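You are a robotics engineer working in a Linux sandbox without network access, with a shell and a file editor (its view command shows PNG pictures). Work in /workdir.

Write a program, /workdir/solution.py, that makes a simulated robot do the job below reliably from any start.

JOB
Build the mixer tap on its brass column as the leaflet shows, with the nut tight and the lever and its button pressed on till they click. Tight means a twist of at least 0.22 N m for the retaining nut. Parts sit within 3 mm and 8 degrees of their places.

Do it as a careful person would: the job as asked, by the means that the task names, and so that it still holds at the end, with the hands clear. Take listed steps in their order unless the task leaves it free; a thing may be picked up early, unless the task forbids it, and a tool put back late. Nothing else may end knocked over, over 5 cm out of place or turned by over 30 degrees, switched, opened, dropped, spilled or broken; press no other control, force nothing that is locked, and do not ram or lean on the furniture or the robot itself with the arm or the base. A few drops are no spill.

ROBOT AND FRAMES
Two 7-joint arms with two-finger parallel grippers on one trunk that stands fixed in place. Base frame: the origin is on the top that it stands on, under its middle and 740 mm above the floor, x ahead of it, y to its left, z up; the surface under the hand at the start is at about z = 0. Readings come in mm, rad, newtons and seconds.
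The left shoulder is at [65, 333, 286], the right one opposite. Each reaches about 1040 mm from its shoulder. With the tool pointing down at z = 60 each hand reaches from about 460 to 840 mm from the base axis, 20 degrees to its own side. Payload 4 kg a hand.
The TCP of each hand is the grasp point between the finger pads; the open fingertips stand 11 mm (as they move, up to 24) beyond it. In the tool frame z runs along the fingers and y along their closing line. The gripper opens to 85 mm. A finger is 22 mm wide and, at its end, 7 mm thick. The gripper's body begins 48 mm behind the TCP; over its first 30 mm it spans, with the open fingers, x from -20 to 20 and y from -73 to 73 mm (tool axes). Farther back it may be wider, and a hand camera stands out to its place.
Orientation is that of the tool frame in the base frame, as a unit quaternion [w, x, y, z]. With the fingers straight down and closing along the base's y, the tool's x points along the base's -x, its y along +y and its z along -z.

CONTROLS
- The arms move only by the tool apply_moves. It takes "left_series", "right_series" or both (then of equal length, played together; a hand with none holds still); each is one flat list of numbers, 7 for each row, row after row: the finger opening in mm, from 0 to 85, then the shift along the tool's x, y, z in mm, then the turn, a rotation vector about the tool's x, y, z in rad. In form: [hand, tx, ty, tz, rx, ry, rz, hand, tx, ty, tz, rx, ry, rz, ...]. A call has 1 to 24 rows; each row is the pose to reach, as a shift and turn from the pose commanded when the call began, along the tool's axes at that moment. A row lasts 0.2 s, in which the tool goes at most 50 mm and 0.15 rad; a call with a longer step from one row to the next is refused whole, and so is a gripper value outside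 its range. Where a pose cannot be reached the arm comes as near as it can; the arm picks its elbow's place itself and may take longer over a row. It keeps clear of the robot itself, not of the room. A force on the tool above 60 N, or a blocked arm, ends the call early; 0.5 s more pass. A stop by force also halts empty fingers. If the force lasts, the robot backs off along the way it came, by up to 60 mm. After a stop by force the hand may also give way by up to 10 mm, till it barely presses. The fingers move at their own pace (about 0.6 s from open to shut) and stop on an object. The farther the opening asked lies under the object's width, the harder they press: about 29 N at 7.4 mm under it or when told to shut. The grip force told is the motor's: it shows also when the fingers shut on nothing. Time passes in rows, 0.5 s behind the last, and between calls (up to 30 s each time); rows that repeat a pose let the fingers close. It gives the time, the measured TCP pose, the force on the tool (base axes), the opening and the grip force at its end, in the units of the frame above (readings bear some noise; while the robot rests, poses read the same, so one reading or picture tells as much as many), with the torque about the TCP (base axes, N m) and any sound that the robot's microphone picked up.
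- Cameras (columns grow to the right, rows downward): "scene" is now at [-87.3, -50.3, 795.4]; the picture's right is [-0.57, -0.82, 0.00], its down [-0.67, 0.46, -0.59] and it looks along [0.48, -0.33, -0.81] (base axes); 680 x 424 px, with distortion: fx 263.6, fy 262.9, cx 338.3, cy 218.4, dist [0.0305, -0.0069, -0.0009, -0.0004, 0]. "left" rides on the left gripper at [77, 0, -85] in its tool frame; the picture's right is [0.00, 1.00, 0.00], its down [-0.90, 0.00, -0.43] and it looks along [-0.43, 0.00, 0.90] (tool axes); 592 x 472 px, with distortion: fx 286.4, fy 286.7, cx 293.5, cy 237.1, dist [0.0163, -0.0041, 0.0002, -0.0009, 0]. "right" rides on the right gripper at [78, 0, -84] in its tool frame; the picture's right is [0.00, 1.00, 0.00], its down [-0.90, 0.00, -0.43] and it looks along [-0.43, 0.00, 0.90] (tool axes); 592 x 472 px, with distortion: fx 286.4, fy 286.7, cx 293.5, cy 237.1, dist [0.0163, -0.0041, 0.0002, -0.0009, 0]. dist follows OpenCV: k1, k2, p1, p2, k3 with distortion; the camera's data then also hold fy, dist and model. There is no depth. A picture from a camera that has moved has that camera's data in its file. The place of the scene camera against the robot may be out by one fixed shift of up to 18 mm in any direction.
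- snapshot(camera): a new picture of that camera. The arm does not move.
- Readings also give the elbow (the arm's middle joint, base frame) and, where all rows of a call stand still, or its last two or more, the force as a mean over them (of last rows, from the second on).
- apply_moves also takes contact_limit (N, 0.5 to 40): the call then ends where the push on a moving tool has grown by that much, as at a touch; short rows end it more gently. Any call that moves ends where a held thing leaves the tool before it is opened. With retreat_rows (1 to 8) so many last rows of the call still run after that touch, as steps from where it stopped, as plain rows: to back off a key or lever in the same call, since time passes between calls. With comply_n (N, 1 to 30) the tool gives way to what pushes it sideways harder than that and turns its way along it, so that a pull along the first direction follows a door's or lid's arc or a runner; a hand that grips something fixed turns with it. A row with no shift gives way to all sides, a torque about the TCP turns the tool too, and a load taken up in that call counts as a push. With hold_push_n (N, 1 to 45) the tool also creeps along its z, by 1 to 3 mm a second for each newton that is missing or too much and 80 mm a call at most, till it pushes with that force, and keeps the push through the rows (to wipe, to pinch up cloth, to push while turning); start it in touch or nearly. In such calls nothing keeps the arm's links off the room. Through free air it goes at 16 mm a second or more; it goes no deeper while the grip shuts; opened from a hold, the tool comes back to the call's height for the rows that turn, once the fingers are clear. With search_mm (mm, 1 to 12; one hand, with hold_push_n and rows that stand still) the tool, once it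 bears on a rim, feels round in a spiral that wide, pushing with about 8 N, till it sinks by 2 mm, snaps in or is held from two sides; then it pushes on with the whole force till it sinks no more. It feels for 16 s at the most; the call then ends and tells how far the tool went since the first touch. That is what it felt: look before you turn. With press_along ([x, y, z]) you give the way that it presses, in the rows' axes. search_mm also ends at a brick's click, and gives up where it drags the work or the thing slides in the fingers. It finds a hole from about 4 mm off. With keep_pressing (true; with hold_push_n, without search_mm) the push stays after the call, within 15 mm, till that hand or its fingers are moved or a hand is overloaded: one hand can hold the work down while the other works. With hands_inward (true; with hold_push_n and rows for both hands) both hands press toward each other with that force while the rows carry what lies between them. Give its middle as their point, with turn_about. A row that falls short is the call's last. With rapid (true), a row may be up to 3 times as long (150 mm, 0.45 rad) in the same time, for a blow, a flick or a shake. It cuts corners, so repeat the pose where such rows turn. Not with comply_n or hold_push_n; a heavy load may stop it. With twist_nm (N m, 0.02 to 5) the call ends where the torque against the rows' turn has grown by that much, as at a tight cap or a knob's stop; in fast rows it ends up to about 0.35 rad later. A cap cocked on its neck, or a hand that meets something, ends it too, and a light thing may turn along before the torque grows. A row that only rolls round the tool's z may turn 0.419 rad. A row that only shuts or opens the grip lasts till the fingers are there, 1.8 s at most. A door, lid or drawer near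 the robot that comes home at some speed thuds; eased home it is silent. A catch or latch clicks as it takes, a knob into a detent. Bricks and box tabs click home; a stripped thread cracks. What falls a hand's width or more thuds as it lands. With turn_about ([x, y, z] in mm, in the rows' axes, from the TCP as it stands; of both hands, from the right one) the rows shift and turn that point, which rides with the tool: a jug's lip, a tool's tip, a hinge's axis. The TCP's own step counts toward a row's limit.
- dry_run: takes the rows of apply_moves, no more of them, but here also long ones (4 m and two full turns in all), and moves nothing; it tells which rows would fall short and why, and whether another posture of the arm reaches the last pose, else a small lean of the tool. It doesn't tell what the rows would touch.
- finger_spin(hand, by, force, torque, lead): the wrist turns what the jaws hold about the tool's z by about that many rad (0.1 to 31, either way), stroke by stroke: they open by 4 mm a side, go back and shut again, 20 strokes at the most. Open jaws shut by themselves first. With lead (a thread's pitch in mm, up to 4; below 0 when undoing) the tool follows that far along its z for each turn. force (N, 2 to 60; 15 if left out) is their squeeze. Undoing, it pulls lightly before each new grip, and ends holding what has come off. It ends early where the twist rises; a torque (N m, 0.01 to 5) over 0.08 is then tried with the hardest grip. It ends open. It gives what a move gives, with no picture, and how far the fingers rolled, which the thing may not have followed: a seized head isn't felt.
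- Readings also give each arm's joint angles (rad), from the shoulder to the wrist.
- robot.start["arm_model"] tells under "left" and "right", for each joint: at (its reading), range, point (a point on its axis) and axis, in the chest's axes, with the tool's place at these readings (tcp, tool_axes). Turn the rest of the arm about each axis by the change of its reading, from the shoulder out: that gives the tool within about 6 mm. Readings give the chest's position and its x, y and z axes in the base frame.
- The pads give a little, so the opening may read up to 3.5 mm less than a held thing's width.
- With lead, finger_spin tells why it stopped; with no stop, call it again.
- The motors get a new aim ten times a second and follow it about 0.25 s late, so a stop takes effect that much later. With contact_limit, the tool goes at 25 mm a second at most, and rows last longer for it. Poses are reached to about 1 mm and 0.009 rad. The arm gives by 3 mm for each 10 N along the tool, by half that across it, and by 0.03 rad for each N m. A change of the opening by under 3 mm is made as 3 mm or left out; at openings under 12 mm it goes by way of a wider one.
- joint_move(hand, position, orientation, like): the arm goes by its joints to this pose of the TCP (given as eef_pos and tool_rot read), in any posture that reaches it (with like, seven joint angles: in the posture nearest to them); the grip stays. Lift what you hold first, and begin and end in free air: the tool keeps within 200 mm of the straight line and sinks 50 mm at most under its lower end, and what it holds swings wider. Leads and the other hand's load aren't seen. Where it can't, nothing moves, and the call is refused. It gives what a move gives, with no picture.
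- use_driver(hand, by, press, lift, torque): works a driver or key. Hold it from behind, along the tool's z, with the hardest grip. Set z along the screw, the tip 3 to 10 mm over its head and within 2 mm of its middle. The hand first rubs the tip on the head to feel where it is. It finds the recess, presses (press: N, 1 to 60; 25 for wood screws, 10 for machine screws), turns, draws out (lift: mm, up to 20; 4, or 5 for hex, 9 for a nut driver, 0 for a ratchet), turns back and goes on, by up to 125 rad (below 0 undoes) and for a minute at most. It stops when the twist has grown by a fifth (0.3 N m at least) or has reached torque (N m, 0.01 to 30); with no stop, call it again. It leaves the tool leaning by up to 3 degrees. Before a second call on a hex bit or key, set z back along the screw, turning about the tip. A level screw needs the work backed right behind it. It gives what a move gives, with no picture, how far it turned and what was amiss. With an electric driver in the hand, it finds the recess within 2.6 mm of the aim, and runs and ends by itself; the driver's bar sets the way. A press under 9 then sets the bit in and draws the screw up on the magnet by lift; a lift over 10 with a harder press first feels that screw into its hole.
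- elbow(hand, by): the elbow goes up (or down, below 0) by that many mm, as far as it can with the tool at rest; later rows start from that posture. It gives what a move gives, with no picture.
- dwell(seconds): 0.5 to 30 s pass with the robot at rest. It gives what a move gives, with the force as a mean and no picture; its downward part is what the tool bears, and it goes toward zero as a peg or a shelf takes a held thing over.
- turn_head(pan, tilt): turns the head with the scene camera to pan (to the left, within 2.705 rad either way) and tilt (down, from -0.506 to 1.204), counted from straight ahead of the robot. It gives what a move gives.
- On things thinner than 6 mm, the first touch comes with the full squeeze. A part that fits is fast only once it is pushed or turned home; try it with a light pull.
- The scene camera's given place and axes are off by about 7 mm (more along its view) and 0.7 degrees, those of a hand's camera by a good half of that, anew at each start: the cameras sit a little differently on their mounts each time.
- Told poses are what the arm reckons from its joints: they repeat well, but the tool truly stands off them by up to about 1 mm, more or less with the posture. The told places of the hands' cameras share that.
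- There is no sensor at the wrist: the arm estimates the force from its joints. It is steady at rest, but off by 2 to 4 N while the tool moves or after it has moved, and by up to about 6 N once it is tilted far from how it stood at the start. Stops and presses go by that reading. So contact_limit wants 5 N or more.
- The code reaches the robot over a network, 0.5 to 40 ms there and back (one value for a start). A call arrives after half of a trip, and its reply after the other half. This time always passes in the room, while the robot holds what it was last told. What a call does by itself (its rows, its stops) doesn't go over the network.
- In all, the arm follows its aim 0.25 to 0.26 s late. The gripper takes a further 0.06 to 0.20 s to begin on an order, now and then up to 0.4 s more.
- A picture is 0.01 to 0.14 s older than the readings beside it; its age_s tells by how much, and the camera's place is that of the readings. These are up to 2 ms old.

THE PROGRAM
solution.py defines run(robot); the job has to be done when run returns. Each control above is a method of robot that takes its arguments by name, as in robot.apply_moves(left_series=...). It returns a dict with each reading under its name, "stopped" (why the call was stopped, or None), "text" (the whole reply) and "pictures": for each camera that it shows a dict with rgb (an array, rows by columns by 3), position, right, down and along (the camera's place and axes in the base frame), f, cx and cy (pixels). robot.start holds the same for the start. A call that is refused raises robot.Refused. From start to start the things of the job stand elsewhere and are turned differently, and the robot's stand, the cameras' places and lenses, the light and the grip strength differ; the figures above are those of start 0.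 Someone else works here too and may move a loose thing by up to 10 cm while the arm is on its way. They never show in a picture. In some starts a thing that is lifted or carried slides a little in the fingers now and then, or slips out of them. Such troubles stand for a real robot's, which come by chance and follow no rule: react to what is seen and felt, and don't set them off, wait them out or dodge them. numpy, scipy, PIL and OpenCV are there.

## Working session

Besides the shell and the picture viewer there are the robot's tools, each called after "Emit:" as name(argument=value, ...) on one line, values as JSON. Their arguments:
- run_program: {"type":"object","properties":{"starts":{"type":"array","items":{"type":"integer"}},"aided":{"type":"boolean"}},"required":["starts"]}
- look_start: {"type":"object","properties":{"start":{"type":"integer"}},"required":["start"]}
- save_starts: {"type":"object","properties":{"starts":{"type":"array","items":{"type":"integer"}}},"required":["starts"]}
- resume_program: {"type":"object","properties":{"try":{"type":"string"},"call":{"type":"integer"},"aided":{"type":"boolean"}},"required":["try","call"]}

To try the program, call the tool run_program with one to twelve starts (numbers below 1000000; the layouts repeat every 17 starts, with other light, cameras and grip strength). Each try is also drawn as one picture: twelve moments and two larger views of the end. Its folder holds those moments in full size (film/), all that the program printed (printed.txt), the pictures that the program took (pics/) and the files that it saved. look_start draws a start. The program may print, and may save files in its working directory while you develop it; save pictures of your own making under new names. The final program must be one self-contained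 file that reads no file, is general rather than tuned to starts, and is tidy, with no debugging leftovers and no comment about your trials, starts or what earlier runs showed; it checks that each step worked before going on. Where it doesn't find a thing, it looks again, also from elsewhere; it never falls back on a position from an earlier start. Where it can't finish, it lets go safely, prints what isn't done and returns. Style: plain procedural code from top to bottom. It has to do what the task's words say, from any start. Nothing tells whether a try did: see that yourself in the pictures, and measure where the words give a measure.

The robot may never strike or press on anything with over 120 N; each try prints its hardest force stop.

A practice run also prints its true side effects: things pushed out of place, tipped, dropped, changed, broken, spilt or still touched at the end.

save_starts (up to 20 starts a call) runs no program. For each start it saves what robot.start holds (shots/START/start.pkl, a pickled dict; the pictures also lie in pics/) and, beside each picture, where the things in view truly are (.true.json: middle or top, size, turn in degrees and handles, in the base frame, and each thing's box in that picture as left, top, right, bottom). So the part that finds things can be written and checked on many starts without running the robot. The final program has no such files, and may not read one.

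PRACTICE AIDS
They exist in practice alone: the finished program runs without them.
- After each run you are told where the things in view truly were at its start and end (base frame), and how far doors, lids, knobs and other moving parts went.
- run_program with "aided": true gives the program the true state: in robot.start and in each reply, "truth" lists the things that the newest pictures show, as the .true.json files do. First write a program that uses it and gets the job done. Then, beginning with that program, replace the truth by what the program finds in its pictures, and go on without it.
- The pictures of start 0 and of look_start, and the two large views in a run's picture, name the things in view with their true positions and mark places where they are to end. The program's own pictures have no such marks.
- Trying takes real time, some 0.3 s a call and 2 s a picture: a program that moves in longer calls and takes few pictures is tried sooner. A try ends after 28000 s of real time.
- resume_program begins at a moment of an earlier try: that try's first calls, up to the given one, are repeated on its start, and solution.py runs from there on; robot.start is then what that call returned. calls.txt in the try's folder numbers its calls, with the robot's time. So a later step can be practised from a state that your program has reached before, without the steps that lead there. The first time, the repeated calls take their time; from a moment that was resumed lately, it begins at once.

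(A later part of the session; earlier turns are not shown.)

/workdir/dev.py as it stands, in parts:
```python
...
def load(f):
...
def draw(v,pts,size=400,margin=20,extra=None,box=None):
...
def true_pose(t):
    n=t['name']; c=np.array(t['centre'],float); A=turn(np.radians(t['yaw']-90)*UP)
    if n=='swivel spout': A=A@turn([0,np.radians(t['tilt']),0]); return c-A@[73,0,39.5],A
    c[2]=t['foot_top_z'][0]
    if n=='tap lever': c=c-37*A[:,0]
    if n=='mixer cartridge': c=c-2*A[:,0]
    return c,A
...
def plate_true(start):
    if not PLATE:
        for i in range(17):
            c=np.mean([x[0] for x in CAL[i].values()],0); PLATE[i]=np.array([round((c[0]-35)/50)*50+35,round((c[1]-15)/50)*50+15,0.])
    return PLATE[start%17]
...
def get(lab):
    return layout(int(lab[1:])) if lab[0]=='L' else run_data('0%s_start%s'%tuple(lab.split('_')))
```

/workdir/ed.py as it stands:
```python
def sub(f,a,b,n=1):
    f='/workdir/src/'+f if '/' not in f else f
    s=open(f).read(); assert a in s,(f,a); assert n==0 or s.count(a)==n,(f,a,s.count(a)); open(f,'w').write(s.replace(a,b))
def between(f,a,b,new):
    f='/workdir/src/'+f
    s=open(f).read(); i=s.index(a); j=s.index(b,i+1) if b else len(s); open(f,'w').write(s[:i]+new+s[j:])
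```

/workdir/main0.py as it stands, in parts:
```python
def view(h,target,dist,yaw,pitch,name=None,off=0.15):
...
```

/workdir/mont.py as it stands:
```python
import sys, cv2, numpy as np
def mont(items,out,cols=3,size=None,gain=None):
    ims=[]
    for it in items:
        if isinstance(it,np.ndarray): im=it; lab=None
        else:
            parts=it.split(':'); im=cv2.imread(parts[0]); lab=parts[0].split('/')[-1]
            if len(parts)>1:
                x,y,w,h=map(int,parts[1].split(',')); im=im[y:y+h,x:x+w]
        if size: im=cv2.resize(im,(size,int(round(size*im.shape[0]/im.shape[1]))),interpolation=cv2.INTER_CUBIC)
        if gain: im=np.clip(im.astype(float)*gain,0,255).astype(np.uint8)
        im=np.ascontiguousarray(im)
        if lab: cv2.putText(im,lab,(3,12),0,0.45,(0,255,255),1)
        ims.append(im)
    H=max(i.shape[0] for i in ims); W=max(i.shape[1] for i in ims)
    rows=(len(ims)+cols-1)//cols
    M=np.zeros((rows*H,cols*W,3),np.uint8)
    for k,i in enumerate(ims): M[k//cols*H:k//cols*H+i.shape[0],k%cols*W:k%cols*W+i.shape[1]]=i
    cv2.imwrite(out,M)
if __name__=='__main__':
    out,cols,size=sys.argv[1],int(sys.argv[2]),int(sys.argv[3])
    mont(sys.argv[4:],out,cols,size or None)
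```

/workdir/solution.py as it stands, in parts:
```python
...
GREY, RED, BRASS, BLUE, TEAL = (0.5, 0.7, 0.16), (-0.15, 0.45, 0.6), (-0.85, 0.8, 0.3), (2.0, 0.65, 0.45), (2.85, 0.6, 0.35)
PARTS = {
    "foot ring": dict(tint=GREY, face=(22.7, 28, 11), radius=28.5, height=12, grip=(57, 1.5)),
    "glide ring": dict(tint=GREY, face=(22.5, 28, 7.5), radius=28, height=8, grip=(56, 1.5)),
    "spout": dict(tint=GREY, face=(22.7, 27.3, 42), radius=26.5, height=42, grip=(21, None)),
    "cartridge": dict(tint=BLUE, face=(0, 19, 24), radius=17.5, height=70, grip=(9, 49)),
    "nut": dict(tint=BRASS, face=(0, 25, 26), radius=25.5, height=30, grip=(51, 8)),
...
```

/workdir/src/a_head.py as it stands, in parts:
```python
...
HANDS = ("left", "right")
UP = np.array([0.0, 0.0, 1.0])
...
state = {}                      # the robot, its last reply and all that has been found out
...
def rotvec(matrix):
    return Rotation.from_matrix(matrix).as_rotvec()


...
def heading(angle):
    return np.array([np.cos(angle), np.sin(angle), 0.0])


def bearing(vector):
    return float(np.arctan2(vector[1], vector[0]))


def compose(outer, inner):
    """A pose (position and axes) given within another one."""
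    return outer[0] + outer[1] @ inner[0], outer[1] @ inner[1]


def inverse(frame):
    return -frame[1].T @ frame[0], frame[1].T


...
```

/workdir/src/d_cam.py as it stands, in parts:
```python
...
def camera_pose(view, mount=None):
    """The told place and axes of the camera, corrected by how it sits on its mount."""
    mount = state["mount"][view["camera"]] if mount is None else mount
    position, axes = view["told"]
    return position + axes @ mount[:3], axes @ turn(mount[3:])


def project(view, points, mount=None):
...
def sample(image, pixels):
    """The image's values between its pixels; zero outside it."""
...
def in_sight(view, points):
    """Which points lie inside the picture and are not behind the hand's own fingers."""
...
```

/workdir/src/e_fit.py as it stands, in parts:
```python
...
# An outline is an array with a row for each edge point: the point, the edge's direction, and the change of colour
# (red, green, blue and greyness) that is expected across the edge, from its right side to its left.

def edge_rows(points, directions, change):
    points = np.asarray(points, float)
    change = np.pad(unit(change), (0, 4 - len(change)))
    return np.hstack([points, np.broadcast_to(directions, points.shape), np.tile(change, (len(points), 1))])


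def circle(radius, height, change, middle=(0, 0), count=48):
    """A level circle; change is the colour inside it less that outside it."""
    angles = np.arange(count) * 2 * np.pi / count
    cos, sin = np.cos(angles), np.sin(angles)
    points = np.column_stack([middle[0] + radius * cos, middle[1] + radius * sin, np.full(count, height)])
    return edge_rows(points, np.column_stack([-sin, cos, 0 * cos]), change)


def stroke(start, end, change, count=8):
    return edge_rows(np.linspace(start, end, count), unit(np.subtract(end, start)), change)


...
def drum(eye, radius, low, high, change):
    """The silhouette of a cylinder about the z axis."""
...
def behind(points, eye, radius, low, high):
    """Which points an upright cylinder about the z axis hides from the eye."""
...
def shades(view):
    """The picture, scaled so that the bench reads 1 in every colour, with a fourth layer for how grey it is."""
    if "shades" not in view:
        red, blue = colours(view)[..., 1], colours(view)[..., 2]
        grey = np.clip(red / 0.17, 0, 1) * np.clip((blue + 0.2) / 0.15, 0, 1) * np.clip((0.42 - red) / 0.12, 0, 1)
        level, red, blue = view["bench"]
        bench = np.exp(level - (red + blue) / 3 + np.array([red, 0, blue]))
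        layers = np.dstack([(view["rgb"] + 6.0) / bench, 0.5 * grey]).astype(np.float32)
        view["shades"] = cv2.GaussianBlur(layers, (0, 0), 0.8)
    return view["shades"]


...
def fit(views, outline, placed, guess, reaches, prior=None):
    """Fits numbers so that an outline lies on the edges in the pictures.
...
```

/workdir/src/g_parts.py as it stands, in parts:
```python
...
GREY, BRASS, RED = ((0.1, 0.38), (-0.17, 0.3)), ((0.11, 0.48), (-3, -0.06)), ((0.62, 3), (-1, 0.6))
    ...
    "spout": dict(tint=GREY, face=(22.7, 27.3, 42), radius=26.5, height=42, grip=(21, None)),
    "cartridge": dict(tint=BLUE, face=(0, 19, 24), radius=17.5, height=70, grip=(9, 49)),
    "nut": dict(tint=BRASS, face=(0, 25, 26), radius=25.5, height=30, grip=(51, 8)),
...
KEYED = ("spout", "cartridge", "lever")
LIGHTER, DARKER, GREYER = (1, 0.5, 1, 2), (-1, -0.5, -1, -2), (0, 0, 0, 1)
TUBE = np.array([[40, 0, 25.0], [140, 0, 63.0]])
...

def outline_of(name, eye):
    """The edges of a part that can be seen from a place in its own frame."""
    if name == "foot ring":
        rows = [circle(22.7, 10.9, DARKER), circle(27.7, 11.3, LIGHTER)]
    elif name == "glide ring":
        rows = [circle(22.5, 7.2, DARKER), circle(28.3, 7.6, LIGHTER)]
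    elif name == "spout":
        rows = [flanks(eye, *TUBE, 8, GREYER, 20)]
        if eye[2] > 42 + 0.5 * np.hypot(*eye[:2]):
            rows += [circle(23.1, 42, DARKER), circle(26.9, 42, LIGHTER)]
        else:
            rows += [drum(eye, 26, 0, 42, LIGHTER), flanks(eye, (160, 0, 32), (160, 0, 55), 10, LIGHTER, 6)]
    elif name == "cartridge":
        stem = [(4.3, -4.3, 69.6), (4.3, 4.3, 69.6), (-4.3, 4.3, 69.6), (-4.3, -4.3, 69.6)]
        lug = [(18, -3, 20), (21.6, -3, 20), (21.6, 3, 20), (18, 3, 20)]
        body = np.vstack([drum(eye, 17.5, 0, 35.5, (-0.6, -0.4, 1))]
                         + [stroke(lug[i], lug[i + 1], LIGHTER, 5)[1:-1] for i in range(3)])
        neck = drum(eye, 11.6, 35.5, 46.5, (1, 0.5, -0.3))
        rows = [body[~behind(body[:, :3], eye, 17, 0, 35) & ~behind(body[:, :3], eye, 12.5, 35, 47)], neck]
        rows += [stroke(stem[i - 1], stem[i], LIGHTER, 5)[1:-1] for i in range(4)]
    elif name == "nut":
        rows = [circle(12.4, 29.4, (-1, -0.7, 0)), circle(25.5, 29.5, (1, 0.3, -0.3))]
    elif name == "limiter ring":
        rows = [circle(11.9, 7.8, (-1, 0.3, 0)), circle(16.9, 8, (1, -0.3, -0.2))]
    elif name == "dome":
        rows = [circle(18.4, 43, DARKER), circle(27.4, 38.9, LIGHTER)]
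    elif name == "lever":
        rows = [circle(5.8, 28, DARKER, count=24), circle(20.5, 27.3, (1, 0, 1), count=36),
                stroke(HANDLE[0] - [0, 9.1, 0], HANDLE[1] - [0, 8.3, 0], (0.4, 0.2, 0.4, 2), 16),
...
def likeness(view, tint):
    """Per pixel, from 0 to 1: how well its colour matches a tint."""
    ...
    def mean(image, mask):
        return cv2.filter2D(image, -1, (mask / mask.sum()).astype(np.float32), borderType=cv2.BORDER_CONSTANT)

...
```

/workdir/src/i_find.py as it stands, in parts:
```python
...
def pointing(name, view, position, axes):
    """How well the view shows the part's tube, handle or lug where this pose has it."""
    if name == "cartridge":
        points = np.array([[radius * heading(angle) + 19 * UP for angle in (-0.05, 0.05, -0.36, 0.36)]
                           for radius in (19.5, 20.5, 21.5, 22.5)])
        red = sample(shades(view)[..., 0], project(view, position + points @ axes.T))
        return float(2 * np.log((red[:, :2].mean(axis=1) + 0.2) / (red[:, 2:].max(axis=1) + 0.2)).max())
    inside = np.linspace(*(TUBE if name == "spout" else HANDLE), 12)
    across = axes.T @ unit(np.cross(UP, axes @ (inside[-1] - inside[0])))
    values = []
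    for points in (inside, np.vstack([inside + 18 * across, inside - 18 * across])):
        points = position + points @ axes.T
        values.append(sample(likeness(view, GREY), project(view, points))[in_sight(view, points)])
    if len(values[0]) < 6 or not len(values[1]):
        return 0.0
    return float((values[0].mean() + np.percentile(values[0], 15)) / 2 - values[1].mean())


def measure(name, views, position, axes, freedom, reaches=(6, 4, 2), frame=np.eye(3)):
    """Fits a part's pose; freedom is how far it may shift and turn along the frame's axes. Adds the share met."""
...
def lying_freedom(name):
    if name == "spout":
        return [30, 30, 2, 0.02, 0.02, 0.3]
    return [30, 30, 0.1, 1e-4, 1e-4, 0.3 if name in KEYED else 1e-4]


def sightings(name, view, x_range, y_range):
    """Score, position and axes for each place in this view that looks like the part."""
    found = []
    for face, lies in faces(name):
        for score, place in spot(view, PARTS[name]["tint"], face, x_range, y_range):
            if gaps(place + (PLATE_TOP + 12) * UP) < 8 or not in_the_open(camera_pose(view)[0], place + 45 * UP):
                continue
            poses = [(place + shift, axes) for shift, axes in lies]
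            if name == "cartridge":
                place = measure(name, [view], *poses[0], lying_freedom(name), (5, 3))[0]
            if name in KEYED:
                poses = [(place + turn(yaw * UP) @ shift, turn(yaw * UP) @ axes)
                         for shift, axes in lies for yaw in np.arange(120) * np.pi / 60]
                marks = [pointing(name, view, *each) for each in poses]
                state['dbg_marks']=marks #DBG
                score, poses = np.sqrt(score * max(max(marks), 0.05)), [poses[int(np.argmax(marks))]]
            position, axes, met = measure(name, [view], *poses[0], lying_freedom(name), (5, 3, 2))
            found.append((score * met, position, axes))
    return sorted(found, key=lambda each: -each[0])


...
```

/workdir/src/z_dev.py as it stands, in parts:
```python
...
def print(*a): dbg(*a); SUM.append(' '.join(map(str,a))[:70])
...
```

```bash
cd /workdir && python3 - <<'E'
exec(open('/workdir/ed.py').read())
between('i_find.py','''    if name == "cartridge":
        points = np.array([[radius''','    inside = np.linspace(*(TUBE','''    if name == "cartridge":
        points = np.array([[radius * heading(angle) + 19 * UP for radius in (19, 20, 21)] for angle in (-0.06, 0.06, -0.36, 0.36)])
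        eye = axes.T @ (camera_pose(view)[0] - position)
        if any(behind(points[:2].reshape(-1, 3), eye, *body).mean() > 0.4 for body in ((17.5, 0, 36), (13, 0, 47), (7, 0, 70))):
            return 0.0
        grey = sample(likeness(view, GREY), project(view, position + points @ axes.T))
        return float(grey[:2].mean(axis=0).max() - grey[2:].mean(axis=1).max())
''')
sub('i_find.py','''                place = measure(name, [view], *poses[0], lying_freedom(name), (5, 3))[0]
''','''                place = fit([view], lambda eye: outline_of(name, eye)[:-21], lambda numbers, _: (numbers, np.eye(3), None),
                            place, (12, 8, 5, 3), [30, 30, 0.01])[0]
''')
between('g_parts.py','''        body = np.vstack([drum(eye, 17.5''','''    elif name == "nut":''','''        body = drum(eye, 17.5, 0, 35.5, (-0.6, -0.4, 1))
        rows = [body[~behind(body[:, :3], eye, 12.5, 35, 47)], drum(eye, 11.6, 35.5, 46.5, (1, 0.5, -0.3))]
        if keyed:
            lug = np.vstack([stroke(lug[i], lug[i + 1], LIGHTER, 5)[1:-1] for i in range(3)])
            rows += [lug[~behind(lug[:, :3], eye, 17, 0, 35)]] + [stroke(stem[i - 1], stem[i], LIGHTER, 5)[1:-1] for i in range(4)]
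''')
sub('g_parts.py','def outline_of(name, eye):','def outline_of(name, eye, keyed=True):')
sub('i_find.py','outline_of(name, eye)[:-21]','outline_of(name, eye, False)')
E
export OMP_NUM_THREADS=1 OPENBLAS_NUM_THREADS=1 && (python3 t_det.py 0 cartridge & python3 t_det.py 1 cartridge; wait); python3 - <<'E'
exec(open('dev.py').read())
R=sum([pickle.load(open(f'v/det{p}.pkl','rb')) for p in (0,1)],[])
print(' | '.join(f'{e[1]}:{e[2]} sl{e[7]:.2f} s{e[3]:.2f} e{e[5]:.0f} y{e[6]:.1f}' for e in sorted(R,key=lambda e:e[7]) if e[7]>0.2 or e[3]<0.5 or e[6]>0.1))
E
```

```text
L12:26 sl0.11 s0.12 e1 y3.0 | L13:27 sl0.12 s0.10 e1 y1.9 | L9:16 sl0.14 s0.12 e1 y1.8 | L2:31 sl0.24 s0.48 e3 y0.0 | 25_111:59 sl0.30 s0.47 e1 y0.1 | L16:22 sl0.32 s0.43 e2 y0.0 | L10:5 sl0.32 s0.11 e2 y0.1 | L2:30 sl0.33 s0.10 e2 y3.1 | L10:6 sl0.34 s0.49 e3 y0.2 | 25_109:27 sl0.34 s0.00 e0 y0.0 | L14:4 sl0.36 s0.10 e8 y0.5 | 23_7:25 sl0.37 s0.00 e0 y0.0 | 25_108:13 sl0.37 s0.09 e8 y0.5 | L14:7 sl0.38 s0.41 e1 y0.0 | L12:27 sl0.40 s0.48 e2 y0.0 | L14:29 sl0.40 s0.00 e0 y0.0 | L15:18 sl0.40 s0.39 e2 y0.2 | L13:28 sl0.40 s0.10 e1 y2.1 | L5:17 sl0.41 s0.02 e8 y1.0 | L7:33 sl0.41 s0.11 e1 y3.0 | 25_108:6 sl0.41 s0.02 e6 y0.1 | L3:21 sl0.41 s0.33 e1 y0.0 | L6:6 sl0.42 s0.02 e6 y0.2 | L11:35 sl0.42 s0.13 e1 y0.0 | L10:24 sl0.42 s0.13 e2 y0.1 | L4:35 sl0.42 s0.49 e2 y0.0 | 25_108:12 sl0.42 s0.00 e0 y0.0 | L9:17 sl0.42 s0.12 e1 y1.9 | L6:32 sl0.43 s0.45 e1 y0.1 | L1:23 sl0.43 s0.11 e2 y1.1 | L0:16 sl0.43 s0.30 e1 y0.0 | L10:8 sl0.43 s0.10 e4 y0.5 | 25_108:31 sl0.44 s0.54 e0 y0.2 | L6:34 sl0.44 s0.50 e1 y0.2 | L8:20 sl0.44 s0.50 e1 y0.2
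```

```bash
cd /workdir && python3 - <<'E'
exec(open('dev.py').read())
ims=[]
for a in 'L12:26 L13:27 L9:16 L10:5 L2:30 25_109:27 L14:4 L14:29 L13:28 L7:33 L11:35 L6:6'.split():
    lab,i=a.split(':'); d=get(lab); v=d['log'][int(i)]; t=[t for t in v['truth'] if t['name']=='mixer cartridge'][0]; p,A=true_pose(t); eye=camera_pose(v)[0]
    p,A,met=measure('cartridge',[v],p,A,lying_freedom('cartridge'),(4,2))
    rows=outline_of('cartridge',A.T@(eye-p)); c=project(v,p+30*UP); r=38*286/np.linalg.norm(eye-p-30*UP)
    im=draw(v,p+rows[::2,:3]@A.T,240,box=(c,r)); k=240/(2*r); M=np.array([[k,0,120-k*c[0]],[0,k,120-k*c[1]]])
    lk=np.dstack([likeness(v,BLUE),likeness(v,GREY),likeness(v,GREY)])
    ims.append(np.vstack([im,(cv2.warpAffine(lk,M,(240,240))*255).astype(np.uint8)]))
mont(ims,'v/a.png',6,240); print('ok')
E
```

```text
ok
```

View /workdir/v/a.png

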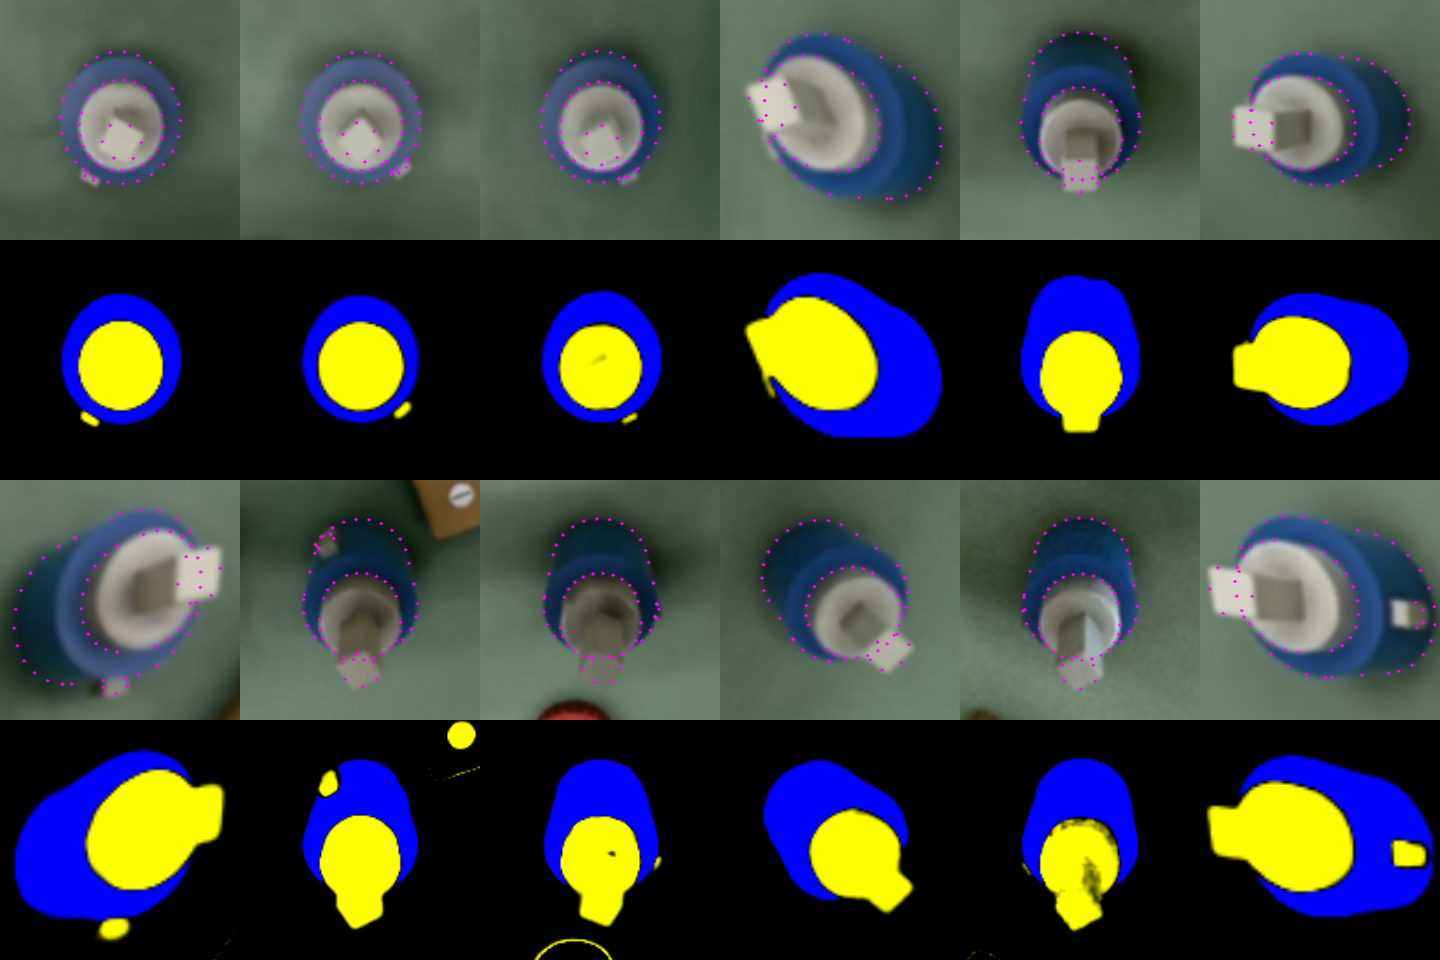

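```bash
cd /workdir && python3 - <<'E'
exec(open('/workdir/ed.py').read())
sub('e_fit.py','''        layers = np.dstack([(view["rgb"] + 6.0) / bench, 0.5 * grey]).astype(np.float32)''','''        layers = np.dstack([(view["rgb"] + 6.0) / bench, 0.5 * grey, 0.5 * likeness(view, BLUE)]).astype(np.float32)''')
sub('e_fit.py','with a fourth layer for how grey it is','with two more layers: how grey and how blue it is')
sub('e_fit.py','(red, green, blue and greyness)','(in the layers of shades)')
sub('e_fit.py','(0, 4 - len(change))','(0, 5 - len(change))')
sub('g_parts.py','LIGHTER, DARKER, GREYER = (1, 0.5, 1, 2), (-1, -0.5, -1, -2), (0, 0, 0, 1)','LIGHTER, DARKER, GREYER, BLUER = (1, 0.5, 1, 2), (-1, -0.5, -1, -2), (0, 0, 0, 1), (0, 0, 0, 0, 1)')
sub('g_parts.py','''        body = drum(eye, 17.5, 0, 35.5, (-0.6, -0.4, 1))
        rows = [body[~behind(body[:, :3], eye, 12.5, 35, 47)], drum(eye, 11.6, 35.5, 46.5, (1, 0.5, -0.3))]
''','''        body, neck = drum(eye, 17.5, 0, 35.5, BLUER), drum(eye, 11.6, 35.5, 46.5, np.negative(BLUER))
        rows = [body[~behind(body[:, :3], eye, 13, 35, 47) & ~behind(body[:, :3], eye, 7, 35, 70)],
                neck[behind(neck[:, :3], 2 * neck[:, :3].mean(axis=0) - eye, 17, 0, 35.5) & ~behind(neck[:, :3], eye, 7, 35, 70)]]
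''')
sub('g_parts.py','lug = [(18, -3, 20), (21.6, -3, 20), (21.6, 3, 20), (18, 3, 20)]','lug = [(18, -3, 30), (21.4, -3, 30), (21.4, 3, 30), (18, 3, 30)]')
sub('i_find.py','radius * heading(angle) + 19 * UP for radius in (19, 20, 21)','radius * heading(angle) + 29 * UP for radius in (19, 20, 21)')
sub('i_find.py','behind(points[:2].reshape(-1, 3), eye, *body).mean() > 0.4 for body in ((17.5, 0, 36), (13, 0, 47), (7, 0, 70))','behind(points[:2, 2], eye, *body).any() for body in ((17.5, 0, 36), (13, 0, 47), (7, 0, 70))')
sub('g_parts.py','"cartridge": dict(tint=BLUE, face=(0, 19, 24)','"cartridge": dict(tint=BLUE, face=(0, 20, 22)')
E
cat > t_cart.sh <<'X'
export OMP_NUM_THREADS=1 OPENBLAS_NUM_THREADS=1 && (python3 t_det.py 0 cartridge & python3 t_det.py 1 cartridge; wait); python3 - <<'E'
exec(open('dev.py').read())
R=sum([pickle.load(open(f'v/det{p}.pkl','rb')) for p in (0,1)],[])
print(len(R),' | '.join(f'{e[1]}:{e[2]} sl{e[7]:.2f} s{e[3]:.2f} e{e[5]:.0f} y{e[6]:.1f}' for e in sorted(R,key=lambda e:e[7]) if e[3]<0.35 or e[6]>0.15 or e[5]>3))
E
X
bash t_cart.sh
```

```text
53 L10:5 sl0.32 s0.11 e2 y0.3 | L2:30 sl0.33 s0.10 e2 y3.1 | 25_109:27 sl0.34 s0.10 e1 y3.1 | 23_7:25 sl0.37 s0.08 e2 y3.1 | L7:33 sl0.41 s0.11 e1 y3.0 | L11:35 sl0.42 s0.21 e1 y0.0 | L10:24 sl0.42 s0.28 e2 y0.0 | 25_108:12 sl0.42 s0.34 e1 y0.0 | L9:17 sl0.42 s0.11 e1 y2.0
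```

```bash
cd /workdir && python3 - <<'E'
exec(open('/workdir/ed.py').read())
sub('i_find.py','max(max(marks), 0.05)','max(max(marks), 0.1)')
E
cat > t_hold.py <<'E'
exec(open('dev.py').read())
d=get(sys.argv[1]); A=[];B=[]
def zoom(v,h,size):
    fr=compose(v['tool'],h['first']); n=h['name']; c=project(v,fr[0]+fr[1]@[0,0,PARTS[n]['height']*0.6]); r={'spout':125,'button':50,'limiter ring':65}.get(n,95)
    rows=outline_of(n,fr[1].T@(camera_pose(v)[0]-fr[0])); P=fr[0]+rows[::2,:3]@fr[1].T
    return draw(v,P[in_sight(v,P)],size,box=(c,r))
for i,v in enumerate(d['log']):
    if v['tag'].endswith('shut') and 'held' in v: s=v
    if v['tag'].endswith('over') and not v['tag'].endswith('hover') and s is not None:
        if len(A)==1 and v['tag'].startswith('glide') and 'x' not in d: d['x']=1; continue
        A.append(zoom(s,s['held'],200)); B.append(zoom(v,v['held'],200)); s=None
rows=[np.hstack(A),np.hstack(B)]
if sys.argv[2:]: rows=[cv2.imread('v/a.png')]+rows
cv2.imwrite('v/a.png',np.vstack(rows)); print('ok')
E
python3 t_hold.py 25_101; python3 t_hold.py 25_103 +;  python3 t_hold.py 25_107 +
```

```text
ok
ok
ok
```

View /workdir/v/a.png

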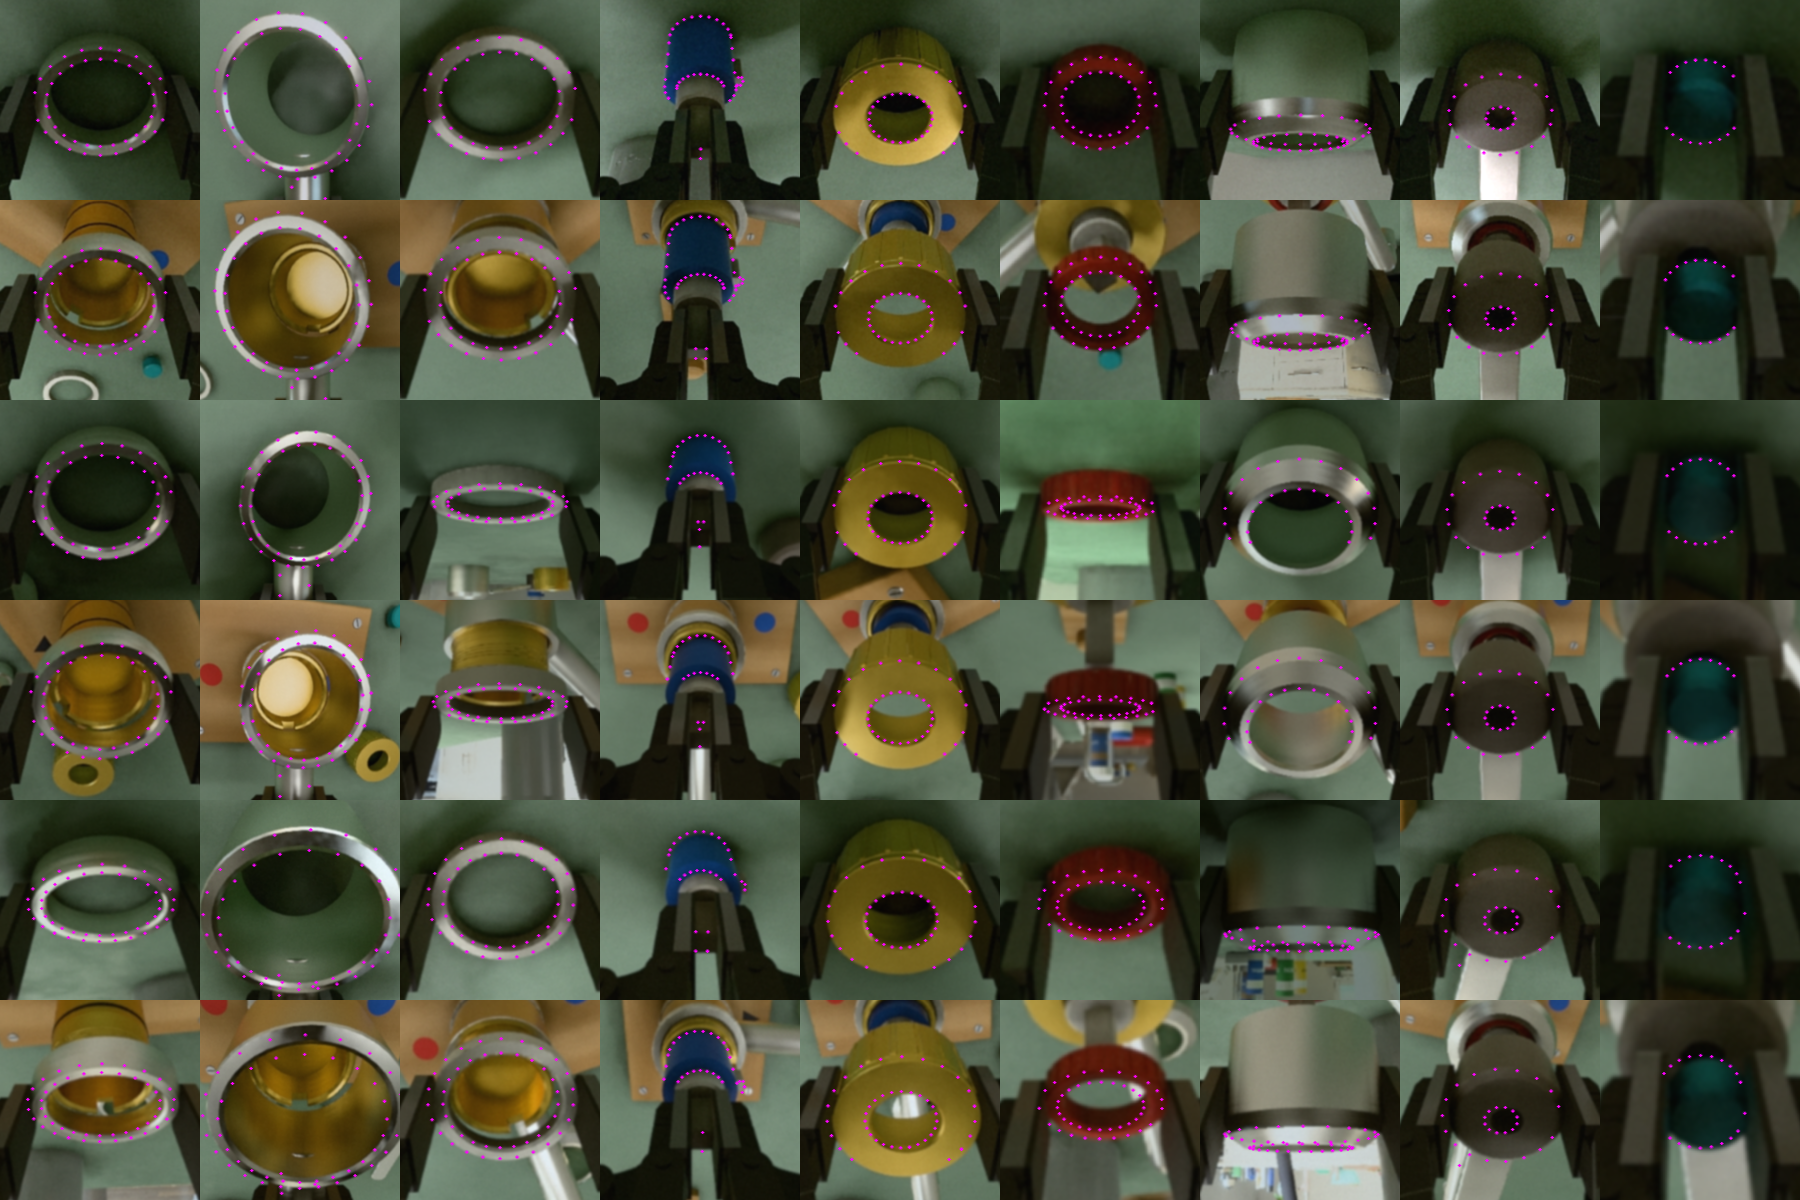

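```bash
cd /workdir && cat > t_over.py <<'E'
exec(open('dev.py').read())
def hub(v,hold,r0=22.65,r1=26.5):
    fr=compose(v['tool'],hold); rows=np.vstack([circle(r0,42,np.negative(GREYER),count=72),circle(r1,42,GREYER,count=72)])
    x,met=fit([v],lambda e:rows,lambda x,_:(fr[0]+fr[1]@x,fr[1],None),np.zeros(3),(12,8,5,3,2),[10,10,10]); return x,met
def plate(v):
    c=state['column'][v['camera']]; A=-state['front']*[1,1,-1]
    x,met=fit([v],plate_outline,lambda x,_:(c+[x[0],x[1],20],A,None),np.zeros(2),(5,3,2),[3,3]); E=state['dbg_edges']
    return x,met,int(met*sum(len(e[1]) for e in E))
for lab in sys.argv[1:]:
    d=get(lab); s=int(lab.split('_')[1]); print('##',lab,{h:c[:2]-plate_true(s)[:2] for h,c in state['column'].items()}); o=''
    for v in d['log']:
        if 'held' not in v: continue
        if v['tag'].startswith('spout'):
            x,m=hub(v,v['held']['first']); print('  ',v['tag'],x,round(m,2))
        if v['tag'].endswith(' over'):
            x,m,n=plate(v); o+=f"{v['tag'][:4]} {v['camera'][0]} {np.round(x,1)} n{n} | "
    print('  ',o)
E
python3 t_over.py 25_100 25_101 25_103 25_107 25_108 25_109 25_110 25_111
```

```text
## 25_100 {'right': array([-1.03, -1.81])}
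   spout shut [-0.72  0.48  0.49] 0.49
   spout lifted [-0.37  0.67  0.38] 0.44
   spout held [-1.88  2.47  1.08] 0.38
   spout over [-1.63  1.93  0.78] 0.35
   spout down [-1.73  1.7   1.56] 0.44
   spout held [-1.34  1.98  0.91] 0.42
   spout over [-1.56  1.58  1.2 ] 0.38
   spout down [-1.55  1.57  1.44] 0.44
   foot r [ 0.4 -0.3] n88 | glid r [ 0.2 -0.6] n90 | spou r [-0.1  0.1] n37 | spou r [-0.3  0.3] n37 | 
## 25_101 {'left': array([ 0.42, -0.42]), 'right': array([ 0.36, -0.14])}
   spout shut [-0.41 -0.7  -0.11] 0.5
   spout lifted [-0.76 -0.97 -0.6 ] 0.54
   spout held [ 0.16 -0.35  0.24] 0.51
   spout over [ 0.27 -0.28  0.47] 0.55
   spout down [0.04 0.03 0.99] 0.19
   foot r [-0.3  0.2] n73 | glid r [-0.1  0.2] n71 | spou l [-0.1  0.1] n60 | glid l [0.3 0.1] n61 | cart r [ 0.5 -0.1] n78 | nut  r [ 0.  -0.1] n77 | limi r [0.1 0.1] n66 | dome r [ 0.4 -0.1] n69 | leve r [-0.1  0.4] n96 | butt r [0.2 0.1] n61 | 
## 25_103 {'left': array([-0.62, -0.54]), 'right': array([ 1.35, -1.8 ])}
   spout shut [-0.8  -0.22 -0.04] 0.49
   spout lifted [-0.53 -0.6  -0.01] 0.5
   spout held [0.59 0.38 1.35] 0.53
   spout over [ 0.43 -0.24  1.15] 0.51
   spout down [0.58 0.06 2.22] 0.24
   foot r [0.2 0.1] n68 | glid r [-0.1  0.1] n64 | spou l [-0.  0.] n60 | glid l [-0.5  0.1] n62 | cart l [-0.2 -0.1] n96 | nut  l [ 0.1 -0.1] n80 | limi l [-0.4  0.4] n20 | dome l [-0.2 -0.3] n79 | leve l [ 0.2 -0. ] n96 | butt l [-0.  -0.1] n70 | 
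## 25_107 {'right': array([ 0.43, -1.24])}
   spout shut [-1.22 -0.99  0.56] 0.49
   spout lifted [-1.14 -0.64  0.68] 0.47
   spout held [-2.6   1.06  0.23] 0.38
   spout over [-2.85  1.14  0.23] 0.33
   spout down [-2.12  1.05  2.56] 0.24
   foot r [-0.2  0. ] n93 | glid r [-0.4 -0.1] n84 | spou r [ 0.2 -0.1] n59 | glid r [-0.3 -0.1] n84 | cart r [0.  0.1] n80 | nut  r [-0.4  0.1] n96 | limi r [0.1 0.1] n95 | dome r [0.  0.3] n38 | leve r [-0.  -0.1] n90 | butt r [-0.   0.2] n96 | 
## 25_108 {'left': array([-0.26,  0.3 ]), 'right': array([ 1.41, -0.24])}
   foot l [0.3 0. ] n69 | glid r [-0.  -0.3] n64 | glid r [-0.1 -0.3] n64 | 
## 25_109 {'left': array([ 0.43, -0.91]), 'right': array([0.12, 0.5 ])}
   spout shut [-0.32 -0.48  0.63] 0.55
   spout lifted [-0.37 -0.61  0.97] 0.49
   spout held [ 0.01 -0.06  0.97] 0.44
   spout over [-0.36  0.19  0.43] 0.42
   spout down [-0.08  0.02  1.7 ] 0.46
   spout held [ 0.   -0.01  1.52] 0.47
   spout over [-0.29  0.33  0.24] 0.44
   spout down [-0.3  -0.09  2.02] 0.46
   foot l [0.1 0.5] n71 | glid r [-0.1 -0. ] n60 | spou l [-0.1 -0.1] n46 | spou l [-0.2 -0. ] n47 | 
## 25_110 {'right': array([0.07, 1.03])}
   spout shut [-0.91 -0.6   2.82] 0.37
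   spout lifted [-0.72 -0.66  2.05] 0.47
   spout held [-1.19 -2.4  -2.6 ] 0.44
   spout over [-1.19 -2.42 -2.87] 0.43
   spout down [-0.41 -1.01  5.19] 0.33
   spout held [-0.15 -0.86  5.19] 0.36
   spout over [-0.64 -0.79  5.46] 0.35
   spout down [-11.7   13.04  28.55] 0.12
   foot r [ 0.1 -0.3] n78 | glid r [-0.  -0.4] n79 | spou r [0.2 0.1] n35 | spou r [ 0.1 -0.1] n35 | glid r [-0.  -0.3] n78 | glid r [ 0.2 -0.2] n78 | 
## 25_111 {'right': array([ 0.22, -0.73])}
   spout shut [-0.69 -0.36 -0.87] 0.48
   spout lifted [-0.51 -0.71 -0.29] 0.33
   spout held [ 0.33  1.17 -0.84] 0.35
   spout over [ 0.49  1.21 -0.61] 0.36
   spout down [0.22 0.71 1.46] 0.23
   foot r [-0.1  0.1] n69 | glid r [0.1 0. ] n70 | spou r [ 0. -0.] n45 | glid r [-0.1  0. ] n69 | cart r [0.  0.1] n82 | 
```

```bash
cd /workdir && cat > t_z.py <<'E'
exec(open('dev.py').read())
# usage: t_z.py size cols lab 'tag' ...   zoom on held part with predicted outline
size,cols=int(sys.argv[1]),int(sys.argv[2]); ims=[]
for a in sys.argv[3:]:
    if a[0].isdigit() and '_' in a: d=get(a); continue
    k=0
    if '#' in a: a,k=a.split('#'); k=int(k)
    v=[v for v in d['log'] if v['tag']==a and 'held' in v][k]; h=v['held']
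    fr=compose(v['tool'],h['pose']); n=h['name']; c=project(v,fr[0]+fr[1]@[0,0,PARTS[n]['height']*0.8]); r={'spout':105,'button':50,'limiter ring':65}.get(n,95)
    rows=outline_of(n,fr[1].T@(camera_pose(v)[0]-fr[0])); P=fr[0]+rows[::2,:3]@fr[1].T
    ims.append(draw(v,P[in_sight(v,P)],size,box=(c,r)))
mont(ims,'v/a.png',cols,size); print('ok')
E
python3 t_z.py 400 4 25_100 'spout shut' 'spout lifted' 'spout over' 'spout down' 25_109 'spout shut' 'spout lifted' 'spout over' 'spout down' 25_108 'glide ring shut' 'glide ring lifted' 'glide ring over' 'glide ring down'
```

```text
ok
```

View /workdir/v/a.png

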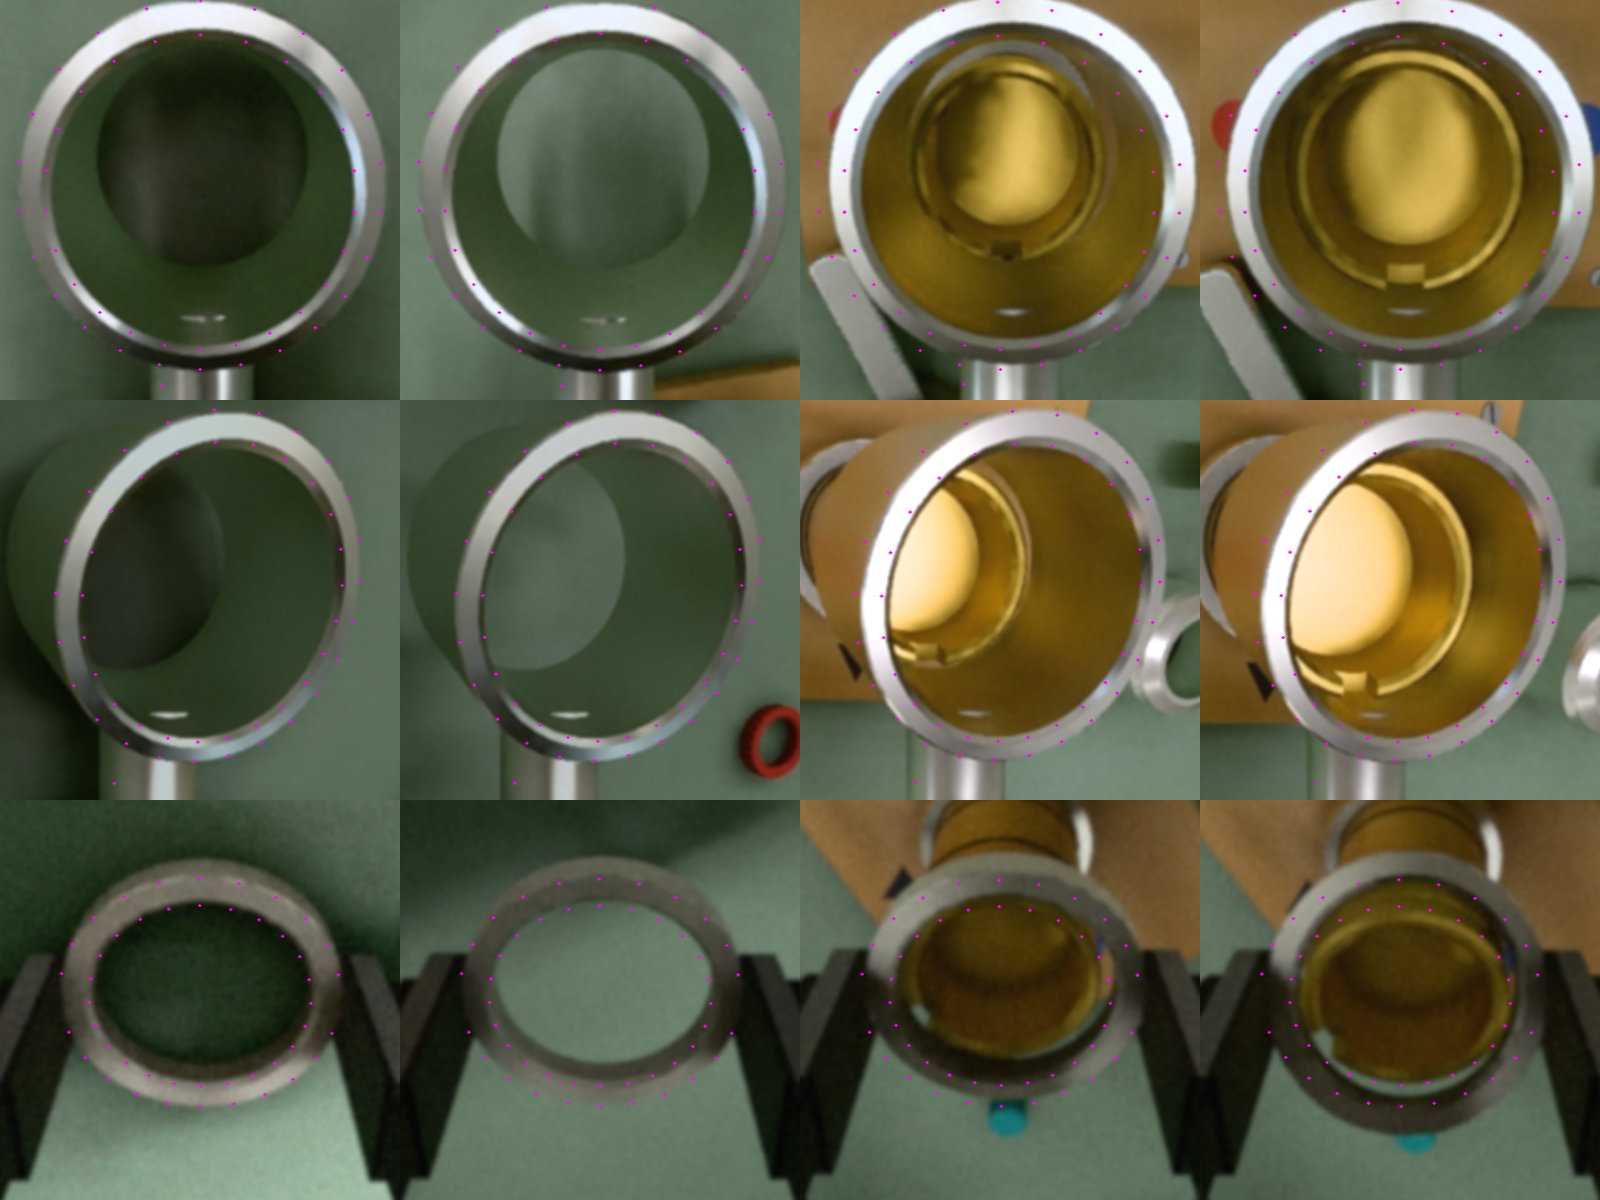

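```bash
cd /workdir && python3 - <<'E'
exec(open('dev.py').read())
for lab in ('25_108','25_100'):
    d=get(lab); print(lab)
    ref={}
    for i,v in enumerate(d['log']):
        if v['camera'] not in HANDS or i<3: continue
        p,A=compose(inverse(v['tool']),v['told']); ref.setdefault(v['camera'],A)
        if v['camera']=='right' and (v['tag']!='' ) and i>(36 if lab=='25_108' else 2) and not v['tag'].startswith('foot'): print(i,v['tag'].ljust(20),p,rotvec(ref[v['camera']].T@A)*1000,np.round(v['tool'][0]),round(bearing(v['tool'][1][:,0]),1))
E
```

```text
25_108
39 glide ring inspect   [ 75.55   0.1  -84.52] [0.91 0.92 1.1 ] [ 82. 142. 116.] 2.7
40 glide ring hover     [ 75.57  -0.1  -84.12] [-0.24  1.33  0.26] [ 24. 167.  96.] 2.6
41 glide ring shut      [ 75.93   0.27 -84.09] [-0.73  0.74 -1.91] [ 24. 167.  21.] 2.6
42 glide ring lifted    [ 76.34   0.38 -83.99] [-0.36  0.84 -1.62] [ 24. 168.  97.] 2.6
43 glide ring held      [ 76.96   0.56 -84.01] [ 0.21  2.4  -1.96] [386.  64. 132.] 1.0
44 glide ring over      [ 77.36   1.04 -84.08] [ 0.67  0.88 -0.19] [387.  64. 124.] 1.1
45 glide ring down      [ 77.22   1.23 -84.  ] [ 0.08  2.05 -0.57] [386.  66. 118.] 1.0
46 glide ring held      [ 77.01   0.76 -83.86] [-0.63  1.78 -1.19] [386.  68. 133.] 1.0
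47 glide ring over      [ 77.05   0.91 -83.92] [ 1.05  2.12 -1.1 ] [387.  66. 124.] 1.1
48 glide ring down      [ 78.     0.71 -83.52] [-8.49  3.31 -0.28] [385.  64. 115.] 1.1
25_100
3 cal                  [ 77.64  -0.85 -83.8 ] [ 0. -0.  0.] [ 397. -405.  200.] -2.6
4 cal                  [ 77.67   0.95 -83.53] [ 1.95 -0.34  0.32] [ 398. -405.  200.] -1.0
5 cal                  [ 75.92   0.73 -83.4 ] [1.27 1.67 0.78] [ 398. -405.  200.] 0.6
6 cal                  [ 76.08  -1.29 -83.5 ] [-1.48  1.69  0.94] [ 397. -405.  200.] 2.2
7 cal                  [ 76.43   1.32 -83.6 ] [ 1.33  0.18 -1.14] [ 398. -405.  135.] -0.1
8 cal                  [ 76.91   1.06 -83.74] [ 1.55  0.59 -0.75] [ 367. -402.  151.] -0.1
9 cal                  [ 76.49   1.52 -83.65] [ 1.09  0.16 -0.36] [ 338. -398.  149.] -0.1
31 glide ring inspect   [ 76.97  -1.3  -83.82] [-0.56  0.07 -0.41] [ 204. -177.  117.] 3.1
32 glide ring hover     [ 76.24   0.86 -83.29] [ 0.75  0.88 -0.54] [ 162. -154.   93.] 0.8
33 glide ring shut      [ 75.91   0.62 -83.34] [0.12 0.51 1.09] [ 142. -175.   23.] 0.8
34 glide ring lifted    [ 76.03   0.81 -83.11] [ 0.01 -0.21  0.5 ] [ 162. -154.   93.] 0.8
35 glide ring held      [ 76.78   1.17 -83.56] [1.49 0.87 0.01] [ 385. -387.  135.] -0.0
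36 glide ring over      [ 76.91   1.62 -83.52] [ 1.42  0.83 -0.11] [ 386. -387.  126.] 0.0
37 glide ring down      [ 77.19   1.08 -83.63] [-0.49  0.42  0.73] [ 386. -386.   77.] 0.0
38 glide ring left      [ 76.82   1.42 -83.47] [ 1.92 -0.15 -0.59] [ 386. -387.  134.] 0.0
39 spout inspect        [ 75.36   0.9  -83.67] [0.6  1.33 1.35] [314.   3. 217.] 0.8
40 spout hover          [ 75.21  -0.42 -83.86] [-0.4   1.11  0.45] [358.   6. 106.] 1.6
41 spout shut           [ 75.48  -0.34 -84.24] [0.81 2.83 0.24] [358.  24.  33.] 1.6
42 spout lifted         [ 75.11  -0.1  -84.02] [ 0.87  2.03 -1.41] [358.   8. 108.] 1.5
43 spout held           [ 76.64   1.63 -83.8 ] [0.67 1.36 0.01] [ 324. -386.  153.] -0.0
44 spout over           [ 76.43   1.59 -83.55] [ 0.63 -0.39 -0.81] [ 326. -386.  146.] 0.0
45 spout down           [ 76.49   1.37 -83.71] [ 1.76 -0.06 -0.18] [ 324. -387.  123.] 0.0
46 spout held           [ 76.23   1.12 -83.5 ] [0.98 1.48 0.75] [ 325. -387.  154.] 0.0
47 spout over           [ 76.3    1.12 -83.66] [ 1.99  0.33 -0.03] [ 325. -387.  146.] 0.0
48 spout down           [ 76.46   1.24 -83.62] [ 0.35 -0.18  0.33] [ 324. -386.  123.] 0.0
```

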